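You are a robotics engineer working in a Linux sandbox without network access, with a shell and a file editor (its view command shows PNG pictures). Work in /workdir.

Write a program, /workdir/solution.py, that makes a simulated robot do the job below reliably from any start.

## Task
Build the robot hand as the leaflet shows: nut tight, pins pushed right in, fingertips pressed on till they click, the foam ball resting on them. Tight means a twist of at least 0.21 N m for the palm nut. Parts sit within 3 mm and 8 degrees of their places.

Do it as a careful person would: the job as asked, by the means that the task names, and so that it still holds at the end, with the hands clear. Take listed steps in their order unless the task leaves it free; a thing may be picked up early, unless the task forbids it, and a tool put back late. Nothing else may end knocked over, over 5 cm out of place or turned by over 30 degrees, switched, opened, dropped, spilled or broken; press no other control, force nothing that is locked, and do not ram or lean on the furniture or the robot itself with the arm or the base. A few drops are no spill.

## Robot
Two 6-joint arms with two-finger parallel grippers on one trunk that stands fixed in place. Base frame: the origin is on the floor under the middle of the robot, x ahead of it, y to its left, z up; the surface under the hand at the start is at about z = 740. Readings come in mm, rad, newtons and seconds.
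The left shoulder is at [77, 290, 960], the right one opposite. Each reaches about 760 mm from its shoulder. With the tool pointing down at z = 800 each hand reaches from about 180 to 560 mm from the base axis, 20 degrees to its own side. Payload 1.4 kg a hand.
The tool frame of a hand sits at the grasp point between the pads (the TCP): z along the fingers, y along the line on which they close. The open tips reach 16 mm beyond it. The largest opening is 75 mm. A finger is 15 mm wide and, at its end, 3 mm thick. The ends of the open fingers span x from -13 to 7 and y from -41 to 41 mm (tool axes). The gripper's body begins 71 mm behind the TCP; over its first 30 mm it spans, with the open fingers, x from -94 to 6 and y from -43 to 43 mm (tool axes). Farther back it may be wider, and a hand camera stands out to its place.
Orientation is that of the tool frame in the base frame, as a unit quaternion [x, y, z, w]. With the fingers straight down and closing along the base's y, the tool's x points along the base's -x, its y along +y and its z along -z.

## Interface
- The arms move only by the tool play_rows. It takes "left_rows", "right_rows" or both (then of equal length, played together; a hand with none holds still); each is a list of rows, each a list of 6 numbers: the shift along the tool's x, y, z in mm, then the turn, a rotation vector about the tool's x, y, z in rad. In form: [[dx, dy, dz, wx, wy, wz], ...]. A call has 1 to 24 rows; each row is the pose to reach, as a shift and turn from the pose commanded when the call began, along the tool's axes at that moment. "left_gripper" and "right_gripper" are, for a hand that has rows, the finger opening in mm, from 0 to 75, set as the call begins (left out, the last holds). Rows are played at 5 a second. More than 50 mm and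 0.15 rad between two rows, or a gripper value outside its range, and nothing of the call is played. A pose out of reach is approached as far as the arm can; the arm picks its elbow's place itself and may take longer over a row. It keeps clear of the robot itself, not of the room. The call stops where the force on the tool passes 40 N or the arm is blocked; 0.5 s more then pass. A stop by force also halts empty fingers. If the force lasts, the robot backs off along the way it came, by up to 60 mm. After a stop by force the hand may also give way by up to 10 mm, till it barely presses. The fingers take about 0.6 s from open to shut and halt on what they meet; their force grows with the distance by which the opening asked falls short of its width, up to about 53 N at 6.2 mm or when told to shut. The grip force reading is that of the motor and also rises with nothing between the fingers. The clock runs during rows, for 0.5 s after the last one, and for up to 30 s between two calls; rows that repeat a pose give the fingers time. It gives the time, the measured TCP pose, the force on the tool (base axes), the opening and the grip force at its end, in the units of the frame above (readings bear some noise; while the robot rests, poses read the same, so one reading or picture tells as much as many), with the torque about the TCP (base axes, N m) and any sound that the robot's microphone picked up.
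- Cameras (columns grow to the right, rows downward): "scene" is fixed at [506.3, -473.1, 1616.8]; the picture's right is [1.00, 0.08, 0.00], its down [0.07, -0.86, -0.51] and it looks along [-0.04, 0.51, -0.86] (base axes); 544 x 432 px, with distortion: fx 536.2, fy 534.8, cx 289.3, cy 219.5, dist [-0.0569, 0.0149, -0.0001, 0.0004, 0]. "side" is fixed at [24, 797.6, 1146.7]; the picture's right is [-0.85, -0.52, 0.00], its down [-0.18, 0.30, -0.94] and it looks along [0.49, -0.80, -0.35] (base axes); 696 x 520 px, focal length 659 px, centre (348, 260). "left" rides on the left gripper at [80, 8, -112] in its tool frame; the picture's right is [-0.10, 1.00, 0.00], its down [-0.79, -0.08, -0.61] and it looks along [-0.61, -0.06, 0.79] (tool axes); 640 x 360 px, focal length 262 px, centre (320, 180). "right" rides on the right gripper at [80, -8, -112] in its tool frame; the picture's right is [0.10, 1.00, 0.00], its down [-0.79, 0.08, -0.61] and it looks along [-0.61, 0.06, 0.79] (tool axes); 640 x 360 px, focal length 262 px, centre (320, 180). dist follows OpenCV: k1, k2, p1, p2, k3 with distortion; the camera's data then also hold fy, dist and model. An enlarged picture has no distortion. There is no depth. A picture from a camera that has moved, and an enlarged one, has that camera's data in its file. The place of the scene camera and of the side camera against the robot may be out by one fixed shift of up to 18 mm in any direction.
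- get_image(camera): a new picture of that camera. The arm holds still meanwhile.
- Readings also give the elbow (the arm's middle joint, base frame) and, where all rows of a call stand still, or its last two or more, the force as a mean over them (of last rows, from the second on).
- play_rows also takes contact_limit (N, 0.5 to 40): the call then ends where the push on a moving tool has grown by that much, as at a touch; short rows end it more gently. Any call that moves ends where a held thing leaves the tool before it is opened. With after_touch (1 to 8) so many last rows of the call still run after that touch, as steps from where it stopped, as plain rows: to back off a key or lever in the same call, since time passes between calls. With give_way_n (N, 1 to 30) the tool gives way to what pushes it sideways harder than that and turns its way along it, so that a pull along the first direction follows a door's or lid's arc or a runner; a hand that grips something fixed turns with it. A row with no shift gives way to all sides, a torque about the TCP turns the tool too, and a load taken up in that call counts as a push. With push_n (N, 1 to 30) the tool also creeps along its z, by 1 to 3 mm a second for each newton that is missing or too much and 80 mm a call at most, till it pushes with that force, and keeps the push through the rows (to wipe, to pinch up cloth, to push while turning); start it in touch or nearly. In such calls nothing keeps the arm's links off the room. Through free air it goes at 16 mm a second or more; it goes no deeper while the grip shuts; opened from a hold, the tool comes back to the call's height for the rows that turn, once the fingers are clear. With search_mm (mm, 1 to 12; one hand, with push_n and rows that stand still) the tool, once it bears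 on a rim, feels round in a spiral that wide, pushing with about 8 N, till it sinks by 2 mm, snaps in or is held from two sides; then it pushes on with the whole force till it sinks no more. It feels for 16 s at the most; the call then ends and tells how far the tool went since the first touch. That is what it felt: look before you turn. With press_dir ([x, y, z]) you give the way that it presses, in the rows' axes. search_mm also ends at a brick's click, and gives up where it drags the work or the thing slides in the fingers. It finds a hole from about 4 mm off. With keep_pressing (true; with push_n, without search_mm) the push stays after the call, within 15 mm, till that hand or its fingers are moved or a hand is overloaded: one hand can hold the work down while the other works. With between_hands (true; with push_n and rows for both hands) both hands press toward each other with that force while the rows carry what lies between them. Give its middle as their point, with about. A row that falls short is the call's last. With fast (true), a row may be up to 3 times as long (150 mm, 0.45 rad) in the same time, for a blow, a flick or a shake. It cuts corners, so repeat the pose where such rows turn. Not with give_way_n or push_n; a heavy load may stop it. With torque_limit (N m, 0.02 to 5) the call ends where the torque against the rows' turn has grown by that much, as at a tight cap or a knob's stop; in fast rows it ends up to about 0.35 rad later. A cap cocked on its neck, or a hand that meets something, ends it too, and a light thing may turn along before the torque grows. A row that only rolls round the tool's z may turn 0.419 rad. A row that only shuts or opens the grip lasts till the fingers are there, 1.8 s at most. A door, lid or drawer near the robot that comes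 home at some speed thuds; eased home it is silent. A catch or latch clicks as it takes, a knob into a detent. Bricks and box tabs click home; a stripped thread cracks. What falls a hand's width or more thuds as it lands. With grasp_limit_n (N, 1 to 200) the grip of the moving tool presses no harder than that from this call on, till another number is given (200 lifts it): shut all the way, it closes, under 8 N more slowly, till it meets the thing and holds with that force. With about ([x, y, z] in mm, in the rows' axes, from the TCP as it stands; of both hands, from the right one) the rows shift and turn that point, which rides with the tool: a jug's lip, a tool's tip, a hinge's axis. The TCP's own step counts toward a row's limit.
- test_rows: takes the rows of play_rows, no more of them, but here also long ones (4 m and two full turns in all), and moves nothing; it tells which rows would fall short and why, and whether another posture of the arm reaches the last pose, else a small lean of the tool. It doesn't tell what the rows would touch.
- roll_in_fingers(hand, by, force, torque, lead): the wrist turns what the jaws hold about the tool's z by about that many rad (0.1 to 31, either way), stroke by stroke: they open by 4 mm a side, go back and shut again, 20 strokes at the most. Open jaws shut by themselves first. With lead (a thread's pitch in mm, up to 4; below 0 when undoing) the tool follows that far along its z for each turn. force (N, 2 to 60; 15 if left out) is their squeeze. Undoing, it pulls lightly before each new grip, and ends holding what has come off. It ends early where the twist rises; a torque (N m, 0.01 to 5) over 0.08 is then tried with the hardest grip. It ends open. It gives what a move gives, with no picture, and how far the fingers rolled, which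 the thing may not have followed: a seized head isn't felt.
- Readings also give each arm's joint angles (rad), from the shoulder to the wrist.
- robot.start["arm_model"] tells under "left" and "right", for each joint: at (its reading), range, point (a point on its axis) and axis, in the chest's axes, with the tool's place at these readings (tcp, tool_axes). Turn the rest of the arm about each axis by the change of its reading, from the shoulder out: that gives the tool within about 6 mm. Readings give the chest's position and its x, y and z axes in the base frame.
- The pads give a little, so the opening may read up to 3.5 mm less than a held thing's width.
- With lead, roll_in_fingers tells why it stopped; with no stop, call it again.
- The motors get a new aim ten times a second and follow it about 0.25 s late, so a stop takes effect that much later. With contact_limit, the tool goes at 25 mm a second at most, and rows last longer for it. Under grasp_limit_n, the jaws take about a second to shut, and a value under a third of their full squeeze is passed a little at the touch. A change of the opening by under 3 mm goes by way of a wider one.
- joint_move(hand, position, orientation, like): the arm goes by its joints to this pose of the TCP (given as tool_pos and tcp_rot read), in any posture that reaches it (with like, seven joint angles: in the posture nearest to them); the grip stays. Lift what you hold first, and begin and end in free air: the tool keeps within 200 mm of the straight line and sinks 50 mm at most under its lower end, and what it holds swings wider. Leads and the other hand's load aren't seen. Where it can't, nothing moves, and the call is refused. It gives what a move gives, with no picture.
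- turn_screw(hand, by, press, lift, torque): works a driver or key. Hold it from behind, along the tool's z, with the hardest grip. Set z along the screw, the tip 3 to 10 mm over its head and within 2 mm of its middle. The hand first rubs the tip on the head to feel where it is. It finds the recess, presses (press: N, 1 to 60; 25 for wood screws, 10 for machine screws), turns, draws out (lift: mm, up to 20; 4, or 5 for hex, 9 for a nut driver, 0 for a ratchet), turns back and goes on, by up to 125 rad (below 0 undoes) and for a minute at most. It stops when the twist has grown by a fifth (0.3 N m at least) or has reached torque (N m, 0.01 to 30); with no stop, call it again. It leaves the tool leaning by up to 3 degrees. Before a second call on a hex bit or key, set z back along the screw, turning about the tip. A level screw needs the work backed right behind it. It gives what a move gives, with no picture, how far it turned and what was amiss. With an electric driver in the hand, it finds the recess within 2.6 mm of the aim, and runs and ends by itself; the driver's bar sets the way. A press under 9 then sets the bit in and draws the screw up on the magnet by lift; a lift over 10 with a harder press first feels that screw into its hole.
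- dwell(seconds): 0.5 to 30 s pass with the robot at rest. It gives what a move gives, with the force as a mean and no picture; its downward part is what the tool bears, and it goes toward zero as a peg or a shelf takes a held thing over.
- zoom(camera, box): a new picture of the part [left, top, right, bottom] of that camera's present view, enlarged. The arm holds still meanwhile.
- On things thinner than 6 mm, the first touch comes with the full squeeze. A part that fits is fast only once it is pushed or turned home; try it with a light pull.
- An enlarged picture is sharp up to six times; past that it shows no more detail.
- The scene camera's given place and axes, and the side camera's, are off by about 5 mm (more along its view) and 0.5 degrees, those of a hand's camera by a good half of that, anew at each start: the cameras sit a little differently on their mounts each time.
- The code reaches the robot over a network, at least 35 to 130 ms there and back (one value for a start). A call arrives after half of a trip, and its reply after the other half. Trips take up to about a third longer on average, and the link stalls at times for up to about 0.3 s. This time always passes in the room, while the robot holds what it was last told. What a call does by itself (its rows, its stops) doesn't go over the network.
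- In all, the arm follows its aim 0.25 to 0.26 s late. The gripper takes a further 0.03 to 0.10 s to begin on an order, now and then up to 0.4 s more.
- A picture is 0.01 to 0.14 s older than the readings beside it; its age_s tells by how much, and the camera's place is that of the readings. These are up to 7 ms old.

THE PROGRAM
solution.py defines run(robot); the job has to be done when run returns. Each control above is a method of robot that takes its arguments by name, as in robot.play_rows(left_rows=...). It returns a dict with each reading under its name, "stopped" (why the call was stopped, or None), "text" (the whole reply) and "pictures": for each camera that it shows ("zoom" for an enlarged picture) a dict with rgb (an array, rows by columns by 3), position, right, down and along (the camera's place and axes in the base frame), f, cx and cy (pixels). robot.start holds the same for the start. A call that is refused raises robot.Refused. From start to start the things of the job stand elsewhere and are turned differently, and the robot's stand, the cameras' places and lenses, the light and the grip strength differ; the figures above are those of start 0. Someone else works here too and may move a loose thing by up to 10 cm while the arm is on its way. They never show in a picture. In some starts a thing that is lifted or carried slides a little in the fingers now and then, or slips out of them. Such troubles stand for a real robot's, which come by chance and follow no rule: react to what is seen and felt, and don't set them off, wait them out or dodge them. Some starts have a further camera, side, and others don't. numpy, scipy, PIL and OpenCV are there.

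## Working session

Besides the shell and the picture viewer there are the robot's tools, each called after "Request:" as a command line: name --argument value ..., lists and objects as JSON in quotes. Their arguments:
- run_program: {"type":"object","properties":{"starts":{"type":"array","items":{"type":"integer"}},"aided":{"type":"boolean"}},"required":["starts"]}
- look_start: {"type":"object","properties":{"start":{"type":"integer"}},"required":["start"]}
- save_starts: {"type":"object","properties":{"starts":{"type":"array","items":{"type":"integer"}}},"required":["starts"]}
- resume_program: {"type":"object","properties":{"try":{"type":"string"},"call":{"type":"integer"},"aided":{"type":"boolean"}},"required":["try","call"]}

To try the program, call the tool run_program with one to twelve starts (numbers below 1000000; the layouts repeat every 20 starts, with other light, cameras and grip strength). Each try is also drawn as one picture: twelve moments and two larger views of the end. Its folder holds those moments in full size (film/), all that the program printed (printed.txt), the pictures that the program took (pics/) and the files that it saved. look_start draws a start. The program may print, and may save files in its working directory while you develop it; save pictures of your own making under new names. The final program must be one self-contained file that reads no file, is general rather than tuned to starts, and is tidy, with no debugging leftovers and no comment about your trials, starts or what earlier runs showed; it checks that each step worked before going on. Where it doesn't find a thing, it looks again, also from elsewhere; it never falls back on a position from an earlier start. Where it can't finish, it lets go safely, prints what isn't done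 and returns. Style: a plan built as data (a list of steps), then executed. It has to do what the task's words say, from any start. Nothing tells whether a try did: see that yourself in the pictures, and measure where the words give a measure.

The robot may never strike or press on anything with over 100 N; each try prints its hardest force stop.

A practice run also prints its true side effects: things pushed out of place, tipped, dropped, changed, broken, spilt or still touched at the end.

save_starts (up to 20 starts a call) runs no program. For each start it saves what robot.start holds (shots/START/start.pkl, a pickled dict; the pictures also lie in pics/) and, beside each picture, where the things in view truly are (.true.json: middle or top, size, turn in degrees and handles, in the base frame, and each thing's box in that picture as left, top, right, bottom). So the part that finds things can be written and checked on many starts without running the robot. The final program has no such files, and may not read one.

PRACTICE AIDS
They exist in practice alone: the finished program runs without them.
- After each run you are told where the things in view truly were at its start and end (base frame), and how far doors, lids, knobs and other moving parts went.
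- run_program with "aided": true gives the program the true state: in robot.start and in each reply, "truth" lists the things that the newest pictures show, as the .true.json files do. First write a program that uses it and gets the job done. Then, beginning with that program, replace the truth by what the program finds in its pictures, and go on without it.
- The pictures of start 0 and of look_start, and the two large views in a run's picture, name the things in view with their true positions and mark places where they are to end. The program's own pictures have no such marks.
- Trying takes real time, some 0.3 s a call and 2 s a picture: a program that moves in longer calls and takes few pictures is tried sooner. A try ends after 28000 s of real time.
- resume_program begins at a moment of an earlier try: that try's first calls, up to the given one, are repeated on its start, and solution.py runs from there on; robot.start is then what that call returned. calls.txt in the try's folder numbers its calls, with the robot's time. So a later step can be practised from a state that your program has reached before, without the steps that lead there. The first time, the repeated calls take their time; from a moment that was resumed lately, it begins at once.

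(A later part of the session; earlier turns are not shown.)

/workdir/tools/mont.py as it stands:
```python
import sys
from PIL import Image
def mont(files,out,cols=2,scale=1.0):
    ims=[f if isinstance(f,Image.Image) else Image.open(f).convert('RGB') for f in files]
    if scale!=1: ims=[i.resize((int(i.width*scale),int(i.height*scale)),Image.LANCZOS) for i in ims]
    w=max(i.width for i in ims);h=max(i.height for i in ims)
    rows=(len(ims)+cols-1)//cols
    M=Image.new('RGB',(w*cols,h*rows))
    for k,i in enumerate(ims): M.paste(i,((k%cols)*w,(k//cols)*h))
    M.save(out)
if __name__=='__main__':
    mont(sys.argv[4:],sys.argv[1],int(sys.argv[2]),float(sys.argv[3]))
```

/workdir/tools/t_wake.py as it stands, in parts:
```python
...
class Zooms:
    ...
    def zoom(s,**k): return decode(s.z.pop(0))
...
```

Request:
run_program --starts '[210,211,212,213,214,215,216,217,218,219]'

```text
start 210: the program ran to its end; ended at 1734 s after 1260 calls; force stops 0; side effects: bh tip on the floor; picture: runs/039_start210/film.png
truly, at the start (base frame, mm): wrist base middle [517.0, 78.0, 787.0], turned 175.0 degrees; palm plate middle [416.0, 318.0, 755.0], turned 11.0 degrees; finger motor middle [302.0, 289.0, 764.0], turned 168.0 degrees; robot finger middle [572.0, -101.0, 795.0], turned -4.0 degrees; knuckle pin middle [330.0, -26.0, 748.0], turned -79.0 degrees; finger motor middle [386.0, 107.0, 764.0], turned 83.0 degrees; robot finger middle [567.0, -161.0, 795.0], turned -4.0 degrees; knuckle pin middle [263.0, 0.0, 748.0], turned -125.0 degrees; finger motor middle [446.0, 213.0, 764.0], turned -8.0 degrees; robot finger middle [562.0, -220.0, 795.0], turned -4.0 degrees; knuckle pin middle [328.0, -109.0, 748.0], turned -66.0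 degrees; small foam ball middle [521.0, -309.0, 766.0], turned -105.0 degrees; fingertip middle [455.0, -42.0, 750.0], turned 34.0 degrees; fingertip middle [380.0, -41.0, 750.0], turned -91.0 degrees; fingertip middle [338.0, -184.0, 750.0], turned -160.0 degrees; palm nut middle [322.0, 445.0, 747.0], turned -28.0 degrees
truly, at the end (base frame, mm): wrist base middle [369.0, 55.0, 787.0], turned 124.0 degrees; palm plate middle [369.0, 65.0, 827.0], turned 3.0 degrees; finger motor middle [350.0, 43.0, 794.0], turned -156.0 degrees; robot finger middle [407.0, 36.0, 867.0], turned -27.0 degrees; knuckle pin middle [413.0, 23.0, 833.0], turned -25.0 degrees; finger motor middle [390.0, 45.0, 794.0], turned 85.0 degrees; robot finger middle [366.0, 99.0, 867.0], turned 94.0 degrees; knuckle pin middle [320.0, 34.0, 832.0], turned -148.0 degrees; finger motor middle [367.0, 79.0, 794.0], turned 76.0 degrees; robot finger middle [334.0, 32.0, 867.0], turned -147.0 degrees; knuckle pin middle [376.0, 108.0, 832.0], turned 93.0 degrees; small foam ball middle [521.0, -309.0, 766.0], turned -105.0 degrees; fingertip middle [354.0, 46.0, 915.0], turned 105.0 degrees; fingertip middle [380.0, -41.0, 750.0], turned -91.0 degrees; fingertip middle [-314.0, 299.0, 8.0], turned -95.0 degrees; palm nut middle [369.0, 55.0, 827.0], turned -132.0 degrees
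put the second fingertip on the second finger: the jaws missed the fingertip
put the second fingertip on the second finger: the fingertip is not where it was
put the second fingertip on the second finger: not to be found: fingertip
put the second fingertip on the second finger: not to be found: fingertip
put the second fingertip on the second finger: not to be found: fingertip
put the second fingertip on the second finger: not to be found: fingertip
put the second fingertip on the second finger: not to be found: fingertip
Not done: put the second fingertip on the second finger; put the third fingertip on the third finger; put the foam ball on the palm plate; take the hands away

start 211: the program ran to its end; ended at 1490 s after 1017 calls; force stops 0; side effects: none; picture: runs/039_start211/film.png
truly, at the start (base frame, mm): wrist base middle [500.0, 45.0, 787.0], turned 164.0 degrees; palm plate middle [354.0, 223.0, 755.0], turned -120.0 degrees; finger motor middle [318.0, 366.0, 764.0], turned -81.0 degrees; robot finger middle [548.0, -110.0, 795.0], turned -6.0 degrees; knuckle pin middle [349.0, 45.0, 748.0], turned -115.0 degrees; finger motor middle [581.0, 155.0, 764.0], turned 29.0 degrees; robot finger middle [542.0, -170.0, 795.0], turned -6.0 degrees; knuckle pin middle [363.0, -77.0, 748.0], turned -74.0 degrees; finger motor middle [508.0, 206.0, 764.0], turned 63.0 degrees; robot finger middle [536.0, -230.0, 795.0], turned -6.0 degrees; knuckle pin middle [283.0, -192.0, 748.0], turned -127.0 degrees; small foam ball middle [342.0, -331.0, 765.0], turned -17.0 degrees; fingertip middle [460.0, -82.0, 750.0], turned -96.0 degrees; fingertip middle [312.0, -35.0, 750.0], turned 62.0 degrees; fingertip middle [451.0, -207.0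, 750.0], turned 98.0 degrees; palm nut middle [437.0, 387.0, 747.0], turned -21.0 degrees
truly, at the end (base frame, mm): wrist base middle [370.0, 27.0, 787.0], turned -128.0 degrees; palm plate middle [378.0, 21.0, 827.0], turned -127.0 degrees; finger motor middle [387.0, 13.0, 794.0], turned -148.0 degrees; robot finger middle [375.0, 69.0, 867.0], turned 83.0 degrees; knuckle pin middle [386.0, 78.0, 832.0], turned 81.0 degrees; finger motor middle [372.0, 50.0, 794.0], turned 2.0 degrees; robot finger middle [403.0, 1.0, 867.0], turned -37.0 degrees; knuckle pin middle [406.0, -13.0, 832.0], turned -36.0 degrees; finger motor middle [348.0, 18.0, 794.0], turned 99.0 degrees; robot finger middle [330.0, 11.0, 867.0], turned -157.0 degrees; knuckle pin middle [317.0, 16.0, 833.0], turned -157.0 degrees; small foam ball middle [369.0, 27.0, 945.0], turned -25.0 degrees; fingertip middle [354.0, 20.0, 915.0], turned -50.0 degrees; fingertip middle [372.0, 44.0, 915.0], turned 170.0 degrees; fingertip middle [384.0, 16.0, 916.0], turned 120.0 degrees; palm nut middle [370.0, 27.0, 827.0], turned -97.0 degrees
The hand is built.

start 212: the program ran to its end; ended at 1463 s after 1012 calls; force stops 0; side effects: none; picture: runs/039_start212/film.png
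truly, at the start (base frame, mm): wrist base middle [493.0, 264.0, 787.0], turned -113.0 degrees; palm plate middle [296.0, 351.0, 755.0], turned 173.0 degrees; finger motor middle [260.0, 206.0, 764.0], turned -29.0 degrees; robot finger middle [524.0, -31.0, 795.0], turned 9.0 degrees; knuckle pin middle [234.0, 57.0, 748.0], turned -127.0 degrees; finger motor middle [476.0, 457.0, 764.0], turned 106.0 degrees; robot finger middle [534.0, -90.0, 795.0], turned 9.0 degrees; knuckle pin middle [417.0, -27.0, 748.0], turned -96.0 degrees; finger motor middle [327.0, 517.0, 764.0], turned -19.0 degrees; robot finger middle [544.0, -149.0, 795.0], turned 9.0 degrees; knuckle pin middle [254.0, -33.0, 748.0], turned -60.0 degrees; small foam ball middle [492.0, -254.0, 765.0], turned 153.0 degrees; fingertip middle [345.0, 25.0, 750.0], turned 47.0 degrees; fingertip middle [435.0, 66.0, 750.0], turned -4.0 degrees; fingertip middle [409.0, -112.0, 750.0], turned 174.0 degrees; palm nut middle [412.0, 586.0, 747.0], turned -15.0 degrees
truly, at the end (base frame, mm): wrist base middle [381.0, 68.0, 787.0], turned -112.0 degrees; palm plate middle [372.0, 61.0, 827.0], turned 129.0 degrees; finger motor middle [377.0, 91.0, 794.0], turned 80.0 degrees; robot finger middle [348.0, 41.0, 867.0], turned -141.0 degrees; knuckle pin middle [382.0, 121.0, 833.0], turned 99.0 degrees; finger motor middle [402.0, 59.0, 794.0], turned 46.0 degrees; robot finger middle [420.0, 52.0, 867.0], turned -21.0 degrees; knuckle pin middle [426.0, 40.0, 832.0], turned -23.0 degrees; finger motor middle [362.0, 53.0, 794.0], turned 160.0 degrees; robot finger middle [374.0, 110.0, 867.0], turned 99.0 degrees; knuckle pin middle [333.0, 42.0, 832.0], turned -142.0 degrees; small foam ball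 middle [381.0, 67.0, 946.0], turned -151.0 degrees; fingertip middle [367.0, 56.0, 915.0], turned 147.0 degrees; fingertip middle [378.0, 85.0, 916.0], turned -4.0 degrees; fingertip middle [397.0, 61.0, 915.0], turned -172.0 degrees; palm nut middle [381.0, 68.0, 827.0], turned -116.0 degrees
put the second fingertip on the second finger: the fingertip is not where it was
The hand is built.

start 213: the program ran to its end; ended at 1662 s after 1121 calls; force stops 0; side effects: none; picture: runs/039_start213/film.png
truly, at the start (base frame, mm): wrist base middle [502.0, 104.0, 787.0], turned 2.0 degrees; palm plate middle [272.0, 260.0, 755.0], turned 15.0 degrees; finger motor middle [436.0, 227.0, 764.0], turned 17.0 degrees; robot finger middle [483.0, -40.0, 795.0], turned 31.0 degrees; knuckle pin middle [343.0, 145.0, 748.0], turned -118.0 degrees; finger motor middle [370.0, 520.0, 764.0], turned -54.0 degrees; robot finger middle [513.0, -91.0, 795.0], turned 31.0 degrees; knuckle pin middle [254.0, 13.0, 748.0], turned -119.0 degrees; finger motor middle [433.0, 334.0, 764.0], turned -161.0 degrees; robot finger middle [544.0, -143.0, 795.0], turned 31.0 degrees; knuckle pin middle [240.0, -96.0, 748.0], turned -82.0 degrees; small foam ball middle [432.0, -242.0, 765.0], turned -133.0 degrees; fingertip middle [406.0, 121.0, 750.0], turned 85.0 degrees; fingertip middle [405.0, 42.0, 750.0], turned 68.0 degrees; fingertip middle [401.0, -108.0, 750.0], turned -89.0 degrees; palm nut middle [537.0, 575.0, 747.0], turned 170.0 degrees
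truly, at the end (base frame, mm): wrist base middle [380.0, 154.0, 787.0], turned -29.0 degrees; palm plate middle [385.0, 163.0, 827.0], turned -29.0 degrees; finger motor middle [391.0, 174.0, 794.0], turned 68.0 degrees; robot finger middle [401.0, 118.0, 867.0], turned -59.0 degrees; knuckle pin middle [327.0, 163.0, 832.0], turned -179.0 degrees; finger motor middle [357.0, 154.0, 794.0], turned 142.0 degrees; robot finger middle [338.0, 154.0, 867.0], turned -179.0 degrees; knuckle pin middle [399.0, 104.0, 833.0], turned -62.0 degrees; finger motor middle [391.0, 135.0, 794.0], turned 151.0 degrees; robot finger middle [401.0, 191.0, 867.0], turned 61.0 degrees; knuckle pin middle [414.0, 196.0, 832.0], turned 61.0 degrees; small foam ball middle [380.0, 154.0, 945.0], turned -104.0 degrees; fingertip middle [389.0, 139.0, 915.0], turned 93.0 degrees; fingertip middle [388.0, 170.0, 915.0], turned -173.0 degrees; fingertip middle [363.0, 154.0, 915.0], turned -170.0 degrees; palm nut middle [380.0, 154.0, 827.0], turned 75.0 degrees
take the arms' bearings there: the left hand does not see the wrist base
put the third motor on the wrist base: the left arm stopped in row 4 (left hand): the held thing left the tool; the commanded pose is now the measured one
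put the palm plate on the wrist base: the left arm stopped in row 8 (left hand): the held thing left the tool; the commanded pose is now the measured one
The hand is built.

start 214: the program ran to its end; ended at 1346 s after 883 calls; force stops 0; side effects: none; picture: runs/039_start214/film.png
truly, at the start (base frame, mm): wrist base middle [363.0, 145.0, 787.0], turned 104.0 degrees; palm plate middle [560.0, 486.0, 755.0], turned 95.0 degrees; finger motor middle [423.0, 366.0, 764.0], turned 37.0 degrees; robot finger middle [544.0, 82.0, 795.0], turned 24.0 degrees; knuckle pin middle [336.0, 24.0, 748.0], turned -72.0 degrees; finger motor middle [321.0, 433.0, 764.0], turned -163.0 degrees; robot finger middle [568.0, 27.0, 795.0], turned 24.0 degrees; knuckle pin middle [408.0, 21.0, 748.0], turned -107.0 degrees; finger motor middle [402.0, 461.0, 764.0], turned -170.0 degrees; robot finger middle [593.0, -28.0, 795.0], turned 24.0 degrees; knuckle pin middle [317.0, -88.0, 748.0], turned -66.0 degrees; small foam ball middle [350.0, -274.0, 765.0], turned 68.0 degrees; fingertip middle [469.0, -6.0, 750.0], turned -109.0 degrees; fingertip middle [422.0, -39.0, 750.0], turned -101.0 degrees; fingertip middle [481.0, -125.0, 750.0], turned -32.0 degrees; palm nut middle [506.0, 304.0, 747.0], turned 147.0 degrees
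truly, at the end (base frame, mm): wrist base middle [405.0, 152.0, 787.0], turned 93.0 degrees; palm plate middle [410.0, 161.0, 827.0], turned -28.0 degrees; finger motor middle [417.0, 133.0, 794.0], turned -16.0 degrees; robot finger middle [427.0, 116.0, 867.0], turned -58.0 degrees; knuckle pin middle [438.0, 194.0, 832.0], turned 63.0 degrees; finger motor middle [415.0, 172.0, 794.0], turned -140.0 degrees; robot finger middle [425.0, 189.0, 867.0], turned 62.0 degrees; knuckle pin middle [425.0, 102.0, 833.0], turned 117.0 degrees; finger motor middle [381.0, 151.0, 794.0], turned 165.0 degrees; robot finger middle [362.0, 149.0, 867.0], turned -178.0 degrees; knuckle pin middle [351.0, 159.0, 832.0], turned -177.0 degrees; small foam ball middle [405.0, 152.0, 946.0], turned 104.0 degrees; fingertip middle [387.0, 151.0, 915.0], turned -113.0 degrees; fingertip middle [413.0, 167.0, 916.0], turned 61.0 degrees; fingertip middle [414.0, 137.0, 916.0], turned -13.0 degrees; palm nut middle [405.0, 152.0, 827.0], turned 61.0 degrees
put the second pin on the palm plate: the right arm stopped in row 12 (right hand): the held thing left the tool; the commanded pose is now the measured one
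The hand is built.

start 215: the program ran to its end; ended at 1419 s after 978 calls; force stops 0; side effects: none; picture: runs/039_start215/film.png
truly, at the start (base frame, mm): wrist base middle [504.0, 109.0, 787.0], turned 5.0 degrees; palm plate middle [397.0, 320.0, 755.0], turned -180.0 degrees; finger motor middle [586.0, 434.0, 764.0], turned 79.0 degrees; robot finger middle [546.0, -89.0, 795.0], turned -23.0 degrees; knuckle pin middle [283.0, 7.0, 748.0], turned -59.0 degrees; finger motor middle [362.0, 442.0, 764.0], turned -80.0 degrees; robot finger middle [522.0, -145.0, 795.0], turned -23.0 degrees; knuckle pin middle [323.0, -86.0, 748.0], turned -79.0 degrees; finger motor middle [497.0, 209.0, 764.0], turned 67.0 degrees; robot finger middle [499.0, -200.0, 795.0], turned -23.0 degrees; knuckle pin middle [347.0, -22.0, 748.0], turned -100.0 degrees; small foam ball middle [356.0, -333.0, 765.0], turned -24.0 degrees; fingertip middle [534.0, 4.0, 750.0], turned 91.0 degrees; fingertip middle [497.0, 3.0, 750.0], turned -109.0 degrees; fingertip middle [399.0, -29.0, 750.0], turned -53.0 degrees; palm nut middle [463.0, 493.0, 747.0], turned -75.0 degrees
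truly, at the end (base frame, mm): wrist base middle [335.0, 48.0, 787.0], turned -16.0 degrees; palm plate middle [325.0, 45.0, 827.0], turned 104.0 degrees; finger motor middle [341.0, 70.0, 794.0], turned -43.0 degrees; robot finger middle [347.0, 88.0, 867.0], turned 74.0 degrees; knuckle pin middle [364.0, 3.0, 832.0], turned -48.0 degrees; finger motor middle [313.0, 42.0, 794.0], turned 107.0 degrees; robot finger middle [294.0, 37.0, 867.0], turned -166.0 degrees; knuckle pin middle [359.0, 96.0, 833.0], turned 73.0 degrees; finger motor middle [351.0, 31.0, 794.0], turned 29.0 degrees; robot finger middle [365.0, 17.0, 867.0], turned -46.0 degrees; knuckle pin middle [281.0, 44.0, 832.0], turned -165.0 degrees; small foam ball middle [335.0, 47.0, 945.0], turned 66.0 degrees; fingertip middle [347.0, 35.0, 915.0], turned 86.0 degrees; fingertip middle [340.0, 64.0, 915.0], turned -78.0 degrees; fingertip middle [318.0, 43.0, 915.0], turned -20.0 degrees; palm nut middle [335.0, 48.0, 827.0], turned -175.0 degrees
The hand is built.

start 216: the program ran to its end; ended at 1487 s after 1020 calls; force stops 0; side effects: none; picture: runs/039_start216/film.png
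truly, at the start (base frame, mm): wrist base middle [345.0, 163.0, 787.0], turned -72.0 degrees; palm plate middle [441.0, 337.0, 755.0], turned 84.0 degrees; finger motor middle [597.0, 221.0, 764.0], turned -175.0 degrees; robot finger middle [587.0, 0.0, 795.0], turned -9.0 degrees; knuckle pin middle [317.0, 31.0, 748.0], turned -81.0 degrees; finger motor middle [325.0, 368.0, 764.0], turned 51.0 degrees; robot finger middle [578.0, -59.0, 795.0], turned -9.0 degrees; knuckle pin middle [427.0, -75.0, 748.0], turned -96.0 degrees; finger motor middle [524.0, 131.0, 764.0], turned 78.0 degrees; robot finger middle [568.0, -118.0, 795.0], turned -9.0 degrees; knuckle pin middle [335.0, -18.0, 748.0], turned -115.0 degrees; small foam ball middle [479.0, -151.0, 766.0], turned -96.0 degrees; fingertip middle [432.0, 27.0, 750.0], turned 174.0 degrees; fingertip middle [481.0, 77.0, 750.0], turned -74.0 degrees; fingertip middle [442.0, -6.0, 750.0], turned 88.0 degrees; palm nut middle [542.0, 451.0, 747.0], turned 39.0 degrees
truly, at the end (base frame, mm): wrist base middle [359.0, 136.0, 787.0], turned -33.0 degrees; palm plate middle [348.0, 136.0, 827.0], turned 87.0 degrees; finger motor middle [335.0, 137.0, 794.0], turned -161.0 degrees; robot finger middle [378.0, 98.0, 867.0], turned -63.0 degrees; knuckle pin middle [374.0, 84.0, 832.0], turned -61.0 degrees; finger motor middle [369.0, 115.0, 794.0], turned -9.0 degrees; robot finger middle [382.0, 171.0, 867.0], turned 57.0 degrees; knuckle pin middle [305.0, 148.0, 832.0], turned 179.0 degrees; finger motor middle [371.0, 155.0, 794.0], turned 65.0 degrees; robot finger middle [316.0, 137.0, 867.0], turned 177.0 degrees; knuckle pin middle [395.0, 175.0, 833.0], turned 57.0 degrees; small foam ball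 middle [358.0, 135.0, 946.0], turned -65.0 degrees; fingertip middle [366.0, 120.0, 915.0], turned -94.0 degrees; fingertip middle [341.0, 136.0, 916.0], turned -29.0 degrees; fingertip middle [368.0, 150.0, 915.0], turned 103.0 degrees; palm nut middle [359.0, 136.0, 827.0], turned -155.0 degrees
put the palm plate on the wrist base: the left arm stopped in row 15 (left hand): the held thing left the tool; the commanded pose is now the measured one
The hand is built.

start 217: the program ran to its end; ended at 1410 s after 981 calls; force stops 0; side effects: none; picture: runs/039_start217/film.png
truly, at the start (base frame, mm): wrist base middle [516.0, -12.0, 787.0], turned 176.0 degrees; palm plate middle [336.0, 208.0, 755.0], turned -105.0 degrees; finger motor middle [549.0, 288.0, 764.0], turned 38.0 degrees; robot finger middle [545.0, -149.0, 795.0], turned -10.0 degrees; knuckle pin middle [350.0, -18.0, 748.0], turned -89.0 degrees; finger motor middle [538.0, 214.0, 764.0], turned -2.0 degrees; robot finger middle [535.0, -209.0, 795.0], turned -10.0 degrees; knuckle pin middle [379.0, -157.0, 748.0], turned -59.0 degrees; finger motor middle [636.0, 194.0, 764.0], turned 14.0 degrees; robot finger middle [525.0, -268.0, 795.0], turned -10.0 degrees; knuckle pin middle [284.0, -122.0, 748.0], turned -104.0 degrees; small foam ball middle [296.0, -384.0, 765.0], turned 116.0 degrees; fingertip middle [419.0, -92.0, 750.0], turned 175.0 degrees; fingertip middle [450.0, -162.0, 750.0], turned -67.0 degrees; fingertip middle [364.0, -240.0, 750.0], turned -97.0 degrees; palm nut middle [620.0, 93.0, 747.0], turned 25.0 degrees
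truly, at the end (base frame, mm): wrist base middle [344.0, 21.0, 787.0], turned -135.0 degrees; palm plate middle [351.0, 13.0, 827.0], turned -135.0 degrees; finger motor middle [322.0, 16.0, 794.0], turned -15.0 degrees; robot finger middle [354.0, 62.0, 867.0], turned 75.0 degrees; knuckle pin middle [367.0, 70.0, 832.0], turned 76.0 degrees; finger motor middle [350.0, 44.0, 794.0], turned 156.0 degrees; robot finger middle [374.0, -9.0, 867.0], turned -45.0 degrees; knuckle pin middle [375.0, -23.0, 832.0], turned -45.0 degrees; finger motor middle [360.0, 5.0, 794.0], turned 2.0 degrees; robot finger middle [303.0, 10.0, 867.0], turned -165.0 degrees; knuckle pin middle [290.0, 16.0, 833.0], turned -164.0 degrees; small foam ball middle [344.0, 21.0, 946.0], turned -83.0 degrees; fingertip middle [356.0, 9.0, 915.0], turned 167.0 degrees; fingertip middle [348.0, 38.0, 915.0], turned -3.0 degrees; fingertip middle [327.0, 16.0, 915.0], turned -45.0 degrees; palm nut middle [344.0, 21.0, 827.0], turned -3.0 degrees
The hand is built.

start 218: the program ran to its end; ended at 1570 s after 1025 calls; force stops 0; side effects: none; picture: runs/039_start218/film.png
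truly, at the start (base frame, mm): wrist base middle [380.0, 134.0, 787.0], turned 153.0 degrees; palm plate middle [502.0, 345.0, 755.0], turned -137.0 degrees; finger motor middle [627.0, 322.0, 764.0], turned -85.0 degrees; robot finger middle [560.0, -41.0, 795.0], turned 14.0 degrees; knuckle pin middle [347.0, 12.0, 748.0], turned -98.0 degrees; finger motor middle [524.0, 111.0, 764.0], turned 86.0 degrees; robot finger middle [574.0, -100.0, 795.0], turned 14.0 degrees; knuckle pin middle [413.0, -34.0, 748.0], turned -72.0 degrees; finger motor middle [572.0, 206.0, 764.0], turned -84.0 degrees; robot finger middle [588.0, -158.0, 795.0], turned 14.0 degrees; knuckle pin middle [387.0, -144.0, 748.0], turned -119.0 degrees; small foam ball middle [556.0, -300.0, 765.0], turned -113.0 degrees; fingertip middle [601.0, 35.0, 750.0], turned -29.0 degrees; fingertip middle [418.0, -88.0, 750.0], turned -110.0 degrees; fingertip middle [498.0, -161.0, 750.0], turned 125.0 degrees; palm nut middle [370.0, 368.0, 747.0], turned -55.0 degrees
truly, at the end (base frame, mm): wrist base middle [352.0, 36.0, 787.0], turned 112.0 degrees; palm plate middle [360.0, 30.0, 827.0], turned -128.0 degrees; finger motor middle [355.0, 59.0, 794.0], turned -178.0 degrees; robot finger middle [385.0, 10.0, 867.0], turned -38.0 degrees; knuckle pin middle [369.0, 87.0, 832.0], turned 83.0 degrees; finger motor middle [369.0, 22.0, 794.0], turned 167.0 degrees; robot finger middle [358.0, 78.0, 867.0], turned 82.0 degrees; knuckle pin middle [387.0, -4.0, 832.0], turned -38.0 degrees; finger motor middle [330.0, 28.0, 794.0], turned -56.0 degrees; robot finger middle [312.0, 21.0, 867.0], turned -158.0 degrees; knuckle pin middle [299.0, 26.0, 833.0], turned -159.0 degrees; small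 foam ball middle [352.0, 36.0, 946.0], turned -59.0 degrees; fingertip middle [366.0, 25.0, 915.0], turned -43.0 degrees; fingertip middle [354.0, 54.0, 916.0], turned -76.0 degrees; fingertip middle [336.0, 30.0, 915.0], turned -172.0 degrees; palm nut middle [352.0, 36.0, 827.0], turned -130.0 degrees
put the first motor on the wrist base: the motor is not where it was
The hand is built.

start 219: the program ran to its end; ended at 1473 s after 1064 calls; force stops 0; side effects: none; picture: runs/039_start219/film.png
truly, at the start (base frame, mm): wrist base middle [371.0, 275.0, 787.0], turned 157.0 degrees; palm plate middle [283.0, 476.0, 755.0], turned -168.0 degrees; finger motor middle [270.0, 142.0, 764.0], turned 171.0 degrees; robot finger middle [479.0, -10.0, 795.0], turned 1.0 degrees; knuckle pin middle [358.0, 108.0, 748.0], turned -86.0 degrees; finger motor middle [549.0, 167.0, 764.0], turned 86.0 degrees; robot finger middle [480.0, -70.0, 795.0], turned 1.0 degrees; knuckle pin middle [211.0, 40.0, 748.0], turned -88.0 degrees; finger motor middle [547.0, 227.0, 764.0], turned 171.0 degrees; robot finger middle [482.0, -129.0, 795.0], turned 1.0 degrees; knuckle pin middle [275.0, 22.0, 748.0], turned -108.0 degrees; small foam ball middle [374.0, -200.0, 765.0], turned -37.0 degrees; fingertip middle [448.0, 136.0, 750.0], turned 133.0 degrees; fingertip middle [439.0, 96.0, 750.0], turned -98.0 degrees; fingertip middle [345.0, 6.0, 750.0], turned 122.0 degrees; palm nut middle [449.0, 558.0, 747.0], turned -122.0 degrees
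truly, at the end (base frame, mm): wrist base middle [366.0, 183.0, 787.0], turned 99.0 degrees; palm plate middle [356.0, 182.0, 827.0], turned 98.0 degrees; finger motor middle [374.0, 205.0, 794.0], turned -98.0 degrees; robot finger middle [324.0, 178.0, 867.0], turned -172.0 degrees; knuckle pin middle [391.0, 135.0, 832.0], turned -52.0 degrees; finger motor middle [343.0, 179.0, 794.0], turned 98.0 degrees; robot finger middle [392.0, 149.0, 867.0], turned -53.0 degrees; knuckle pin middle [313.0, 186.0, 832.0], turned -173.0 degrees; finger motor middle [381.0, 165.0, 794.0], turned 112.0 degrees; robot finger middle [383.0, 222.0, 867.0], turned 68.0 degrees; knuckle pin middle [395.0, 228.0, 833.0], turned 50.0 degrees; small foam ball middle [366.0, 183.0, 946.0], turned -2.0 degrees; fingertip middle [377.0, 169.0, 915.0], turned 107.0 degrees; fingertip middle [373.0, 199.0, 916.0], turned 86.0 degrees; fingertip middle [349.0, 181.0, 915.0], turned 125.0 degrees; palm nut middle [366.0, 183.0, 827.0], turned 164.0 degrees
put the first pin on the palm plate: the left arm stopped in row 10 (left hand): the held thing left the tool; the commanded pose is now the measured one
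put the third pin on the palm plate: the jaws missed the pin
The hand is built.
```

```bash
cd /workdir; awk '$1>835 && $1<960 {printf "%s:%s(%d) ", $1, substr($4,1,1), $2}' runs/039_start210/calls.txt; echo; ls runs/039_start210/pics | grep png | sort -n | awk -F_ '$1>860 && $1<1010' | tr '\n' ' '; ls runs/039_start210/film; cat runs/039_start210/pics/$(ls runs/039_start210/pics | grep json | sort -n | tail -1) | head -c 600
```

```text
836:p(1255) 837:z(1255) 838:z(1255) 839:p(1257) 840:p(1257) 841:p(1258) 842:z(1258) 843:z(1258) 844:p(1260) 845:p(1261) 846:p(1262) 847:p(1264) 848:p(1265) 849:p(1267) 850:p(1268) 851:p(1269) 852:z(1269) 853:p(1270) 854:p(1271) 855:p(1273) 856:p(1278) 857:p(1279) 858:p(1280) 859:z(1280) 860:p(1284) 861:p(1284) 862:z(1284) 863:p(1286) 864:z(1286) 865:p(1287) 866:p(1288) 867:p(1289) 868:p(1290) 869:p(1295) 870:p(1296) 871:p(1298) 872:p(1299) 873:p(1333) 874:p(1337) 875:p(1338) 876:p(1342) 877:p(1345) 878:p(1346) 879:z(1346) 880:p(1347) 881:p(1348) 882:z(1348) 883:p(1349) 884:p(1350) 885:p(1351) 886:p(1352) 887:p(1354) 888:p(1358) 889:p(1359) 890:p(1360) 891:z(1360) 892:z(1360) 893:p(1362) 894:p(1362) 895:p(1363) 896:p(1364) 897:z(1364) 898:z(1364) 899:p(1366) 900:p(1366) 901:p(1367) 902:p(1368) 903:p(1370) 904:p(1371) 905:p(1375) 906:p(1376) 907:p(1381) 908:p(1383) 909:z(1383) 910:z(1383) 911:p(1385) 912:p(1385) 913:z(1386) 914:z(1386) 915:p(1387) 916:p(1388) 917:p(1389) 918:p(1389) 919:p(1391) 920:p(1392) 921:p(1397) 922:p(1398) 923:p(1402) 924:p(1403) 925:p(1404) 926:p(1405) 927:p(1407) 928:p(1408) 929:p(1409) 930:p(1426) 931:p(1430) 932:p(1431) 933:p(1436) 934:p(1440) 935:p(1441) 936:z(1441) 937:p(1442) 938:p(1443) 939:p(1444) 940:p(1445) 941:z(1445) 942:p(1446) 943:p(1446) 944:p(1447) 945:p(1448) 946:p(1449) 947:p(1450) 948:p(1451) 949:p(1453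) 950:p(1467) 951:p(1468) 952:z(1468) 953:p(1469) 954:p(1470) 955:p(1471) 956:p(1473) 957:p(1474) 958:p(1475) 959:z(1475) 
863_zoom.png 866_zoom.png 869_zoom.png 881_zoom.png 885_zoom.png 895_zoom.png 896_zoom.png 900_zoom.png 901_zoom.png 910_zoom.png 917_zoom.png 920_zoom.png 922_zoom.png 938_zoom.png 941_zoom.png 950_zoom.png 951_zoom.png 956_zoom.png 957_zoom.png 968_zoom.png 969_zoom.png 972_zoom.png 973_zoom.png 996_zoom.png 1001_zoom.png 00_0s.png
01_68s.png
02_107s.png
03_176s.png
04_277s.png
05_432s.png
06_594s.png
07_819s.png
08_1008s.png
09_1242s.png
10_1480s.png
11_1734s.png
{"position": [382.4, -178.9, 1055.3], "right": [-0.4624, 0.8862, -0.0273], "down": [0.5699, 0.3206, 0.7566], "along": [0.6793, 0.3342, -0.6533], "f": 492.5, "cx": 37.6, "cy": 21.2, "age_s": 0.046}
```

View /workdir/runs/039_start210/film.png

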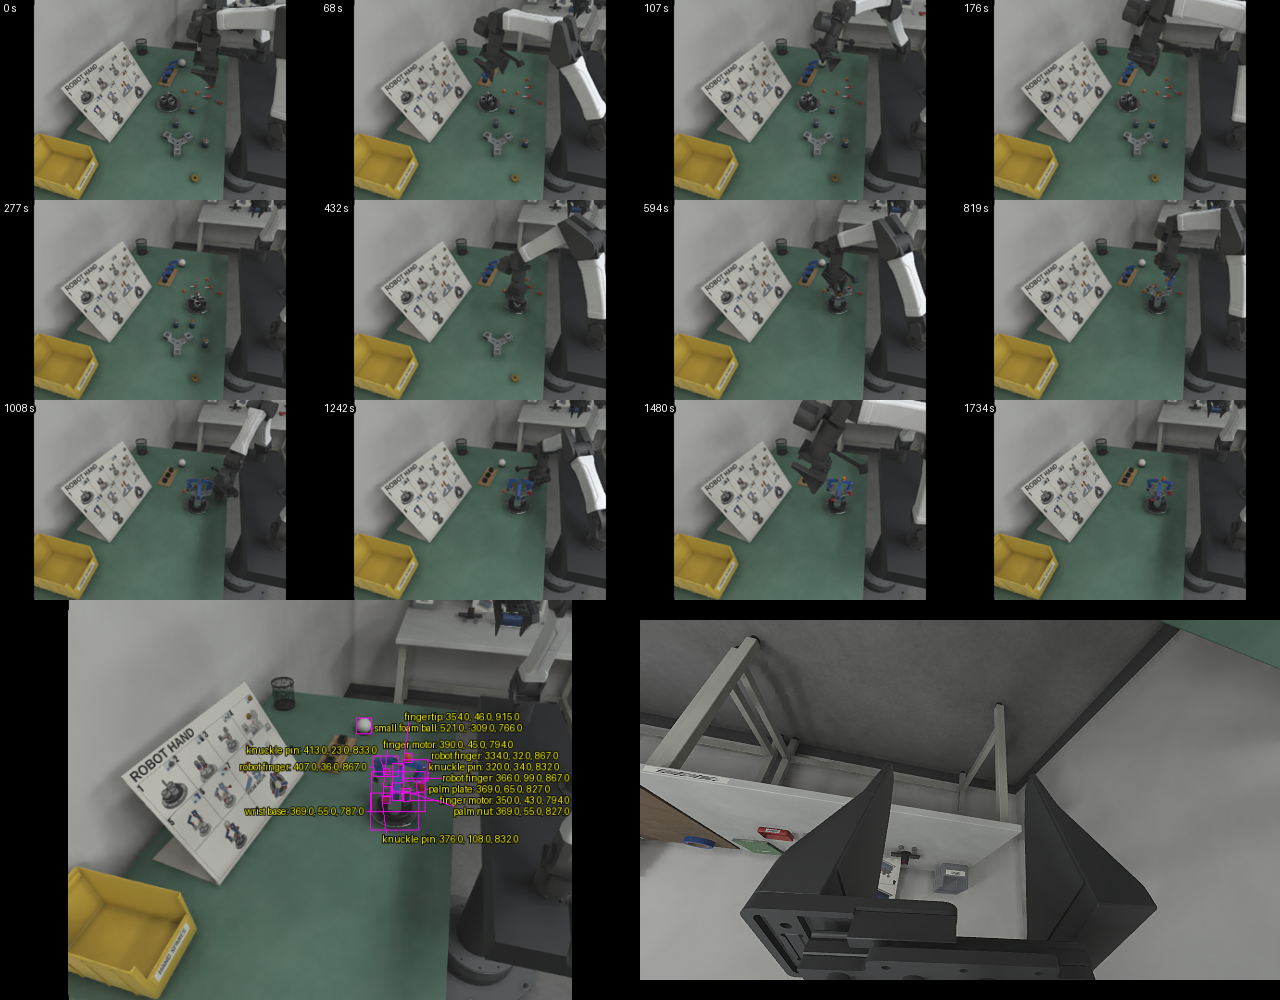

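```bash
cd /workdir && ls runs/039_start210/pics | grep png | sort -n | awk -F_ '$1>990 && $1<1030' | tr '\n' ' '; cd runs/039_start210/pics; for n in 938 941 996 1001 1012; do cat ${n}_zoom.json; echo; done; cd /workdir; python tools/mont.py v/m210.png 2 1.0 runs/039_start210/pics/{938,941,996,1001,1012}_zoom.png
```

```text
996_zoom.png 1001_zoom.png 1012_zoom.png 1019_zoom.png 1020_zoom.png 1021_zoom.png 1022_zoom.png 1026_zoom.png 1027_zoom.png 1028_zoom.png 1029_zoom.png {"position": [353.5, -97.5, 883.5], "right": [-0.5299, 0.8472, -0.0401], "down": [0.4036, 0.2935, 0.8666], "along": [0.746, 0.4429, -0.4974], "f": 845.8, "cx": 313.5, "cy": 449.9, "age_s": 0.051}
{"position": [353.2, -101.7, 853.2], "right": [-0.5615, 0.8263, -0.0441], "down": [0.3851, 0.3079, 0.8701], "along": [0.7325, 0.4715, -0.4911], "f": 1427.2, "cx": 306.4, "cy": 425.5, "age_s": 0.05}
{"position": [288.8, -83.0, 885.1], "right": [0.8882, 0.4588, 0.027], "down": [0.2211, -0.4781, 0.8501], "along": [0.4029, -0.749, -0.5261], "f": 824.9, "cx": 350.0, "cy": 476.4, "age_s": 0.024}
{"position": [289.7, -76.9, 857.6], "right": [0.8939, 0.4478, 0.022], "down": [0.2153, -0.4716, 0.8551], "along": [0.3932, -0.7596, -0.518], "f": 1385.2, "cx": 346.5, "cy": 497.6, "age_s": 0.041}
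{"position": [284.1, -63.8, 854.9], "right": [0.8928, 0.4494, 0.0315], "down": [0.1357, -0.335, 0.9324], "along": [0.4296, -0.8281, -0.3602], "f": 778.9, "cx": 345.3, "cy": 453.9, "age_s": 0.038}
```

View /workdir/v/m210.png

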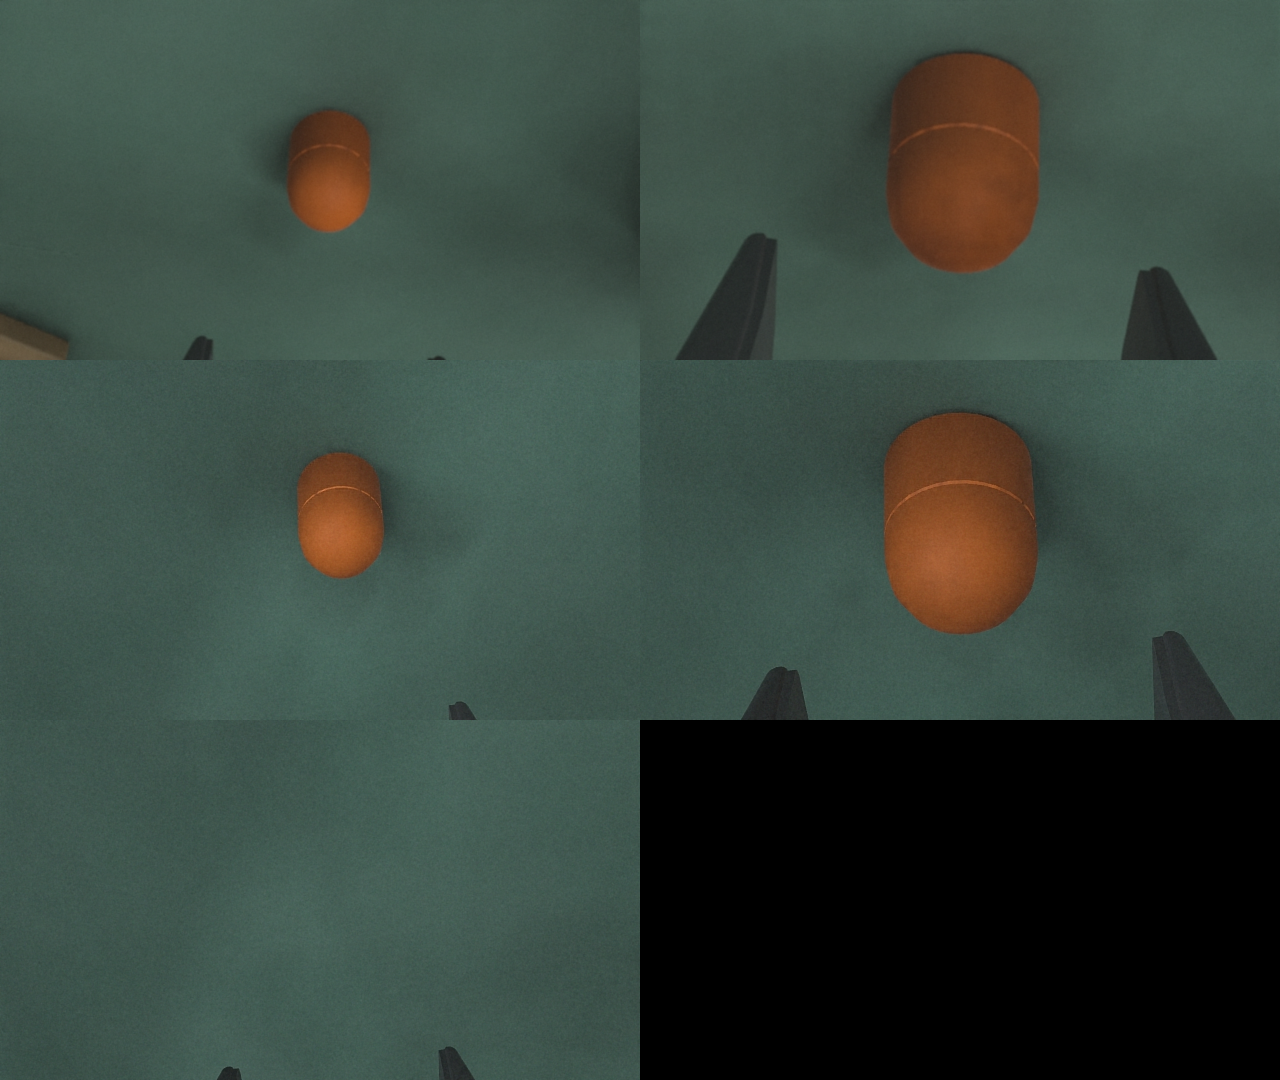

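```bash
cd /workdir && cat > solution.py <<'E'
def run(robot):
    print(robot.start['text'])
    r=robot.zoom(camera='left',box=[200,100,440,235])
    robot.get_image(camera='left'); r=robot.get_image(camera='scene')
    print([t for t in r['truth'] if 'tip' in t['name']])
E
```

```text
(no output)
```

Request:
resume_program --try "039_start210" --call 945 --aided true

```text
start 210: the program ran to its end; ended at 1449 s after 3 calls; force stops 0; side effects: none; picture: runs/040_start210/film.png
truly, at the start (base frame, mm): wrist base middle [517.0, 78.0, 787.0], turned 175.0 degrees; palm plate middle [416.0, 318.0, 755.0], turned 11.0 degrees; finger motor middle [302.0, 289.0, 764.0], turned 168.0 degrees; robot finger middle [572.0, -101.0, 795.0], turned -4.0 degrees; knuckle pin middle [330.0, -26.0, 748.0], turned -79.0 degrees; finger motor middle [386.0, 107.0, 764.0], turned 83.0 degrees; robot finger middle [567.0, -161.0, 795.0], turned -4.0 degrees; knuckle pin middle [263.0, 0.0, 748.0], turned -125.0 degrees; finger motor middle [446.0, 213.0, 764.0], turned -8.0 degrees; robot finger middle [562.0, -220.0, 795.0], turned -4.0 degrees; knuckle pin middle [328.0, -109.0, 748.0], turned -66.0 degrees; small foam ball middle [521.0, -309.0, 766.0], turned -105.0 degrees; fingertip middle [455.0, -42.0, 750.0], turned 34.0 degrees; fingertip middle [380.0, -41.0, 750.0], turned -91.0 degrees; fingertip middle [338.0, -184.0, 750.0], turned -160.0 degrees; palm nut middle [322.0, 445.0, 747.0], turned -28.0 degrees
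truly, at the end (base frame, mm): wrist base middle [369.0, 55.0, 787.0], turned 124.0 degrees; palm plate middle [369.0, 65.0, 827.0], turned 3.0 degrees; finger motor middle [350.0, 43.0, 794.0], turned -156.0 degrees; robot finger middle [407.0, 36.0, 867.0], turned -27.0 degrees; knuckle pin middle [413.0, 23.0, 833.0], turned -25.0 degrees; finger motor middle [390.0, 45.0, 794.0], turned 85.0 degrees; robot finger middle [366.0, 99.0, 867.0], turned 94.0 degrees; knuckle pin middle [320.0, 34.0, 832.0], turned -148.0 degrees; finger motor middle [367.0, 79.0, 794.0], turned 76.0 degrees; robot finger middle [334.0, 32.0, 867.0], turned -147.0 degrees; knuckle pin middle [376.0, 108.0, 832.0], turned 93.0 degrees; small foam ball middle [521.0, -309.0, 766.0], turned -105.0 degrees; fingertip middle [354.0, 46.0, 915.0], turned 105.0 degrees; fingertip middle [380.0, -41.0, 750.0], turned -91.0 degrees; fingertip middle [338.0, -184.0, 750.0], turned -160.0 degrees; palm nut middle [369.0, 55.0, 827.0], turned -132.0 degrees
clock: 1448.5
left_tool_pos: [343.3, -180.9, 769.0]
left_tcp_rot: [0.484, 0.854, -0.098, 0.164]
left_wrist_force: [-0.4, -0.6, -0.7]
left_torque: [0.01, 0.0, -0.03]
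left_grip_width: 36.0
left_gripper_force: 0.0
left_joint angles: [1.037, 1.166, 0.0, 0.867, 0.724, 1.564, 0.005]
left_elbow: [194.0, 73.9, 1064.0]
right_tool_pos: [108.0, -541.2, 1036.9]
right_tcp_rot: [0.622, 0.751, -0.156, 0.155]
right_wrist_force: [-0.3, -1.3, -0.2]
right_torque: [-0.02, -0.02, 0.03]
right_grip_width: 35.5
right_gripper_force: 0.1
right_joint angles: [-1.34, -0.312, 0.0, 1.876, 1.138, 1.63, 0.03]
right_elbow: [46.0, -241.1, 1211.1]
left joints allow a turn about the tool's z of: [2.094, -2.094]
chest position: [0.1, 0.0, 959.9]
chest axes: [[1.0, 0.0, 0.0], [0.0, 1.0, 0.0], [0.0, 0.0, 1.0]]
[{'name': 'fingertip', 'centre': [354.0, 46.0, 915.0], 'size': [16.0, 16.0, 21.0], 'yaw': 105.0, 'tilt': 2, 'foot_top_z': [905.0, 926.0]}, {'name': 'fingertip', 'centre': [380.0, -41.0, 750.0], 'size': [16.0, 16.0, 21.0], 'yaw': -91.0, 'tilt': 0, 'foot_top_z': [740.0, 761.0]}, {'name': 'fingertip', 'centre': [338.0, -184.0, 750.0], 'size': [16.0, 16.0, 21.0], 'yaw': -160.0, 'tilt': 0, 'foot_top_z': [740.0, 761.0]}]
```

```bash
cd /workdir && cat src/[a-y]_*.py > solution.py && wc -l solution.py && ls runs/040_start210/pics/ && diff -r src v/src_039 && echo same
```

```text
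2249 solution.py
1007_zoom.json
1007_zoom.png
1008_left.json
1008_left.png
1009_scene.json
1009_scene.png
same
```

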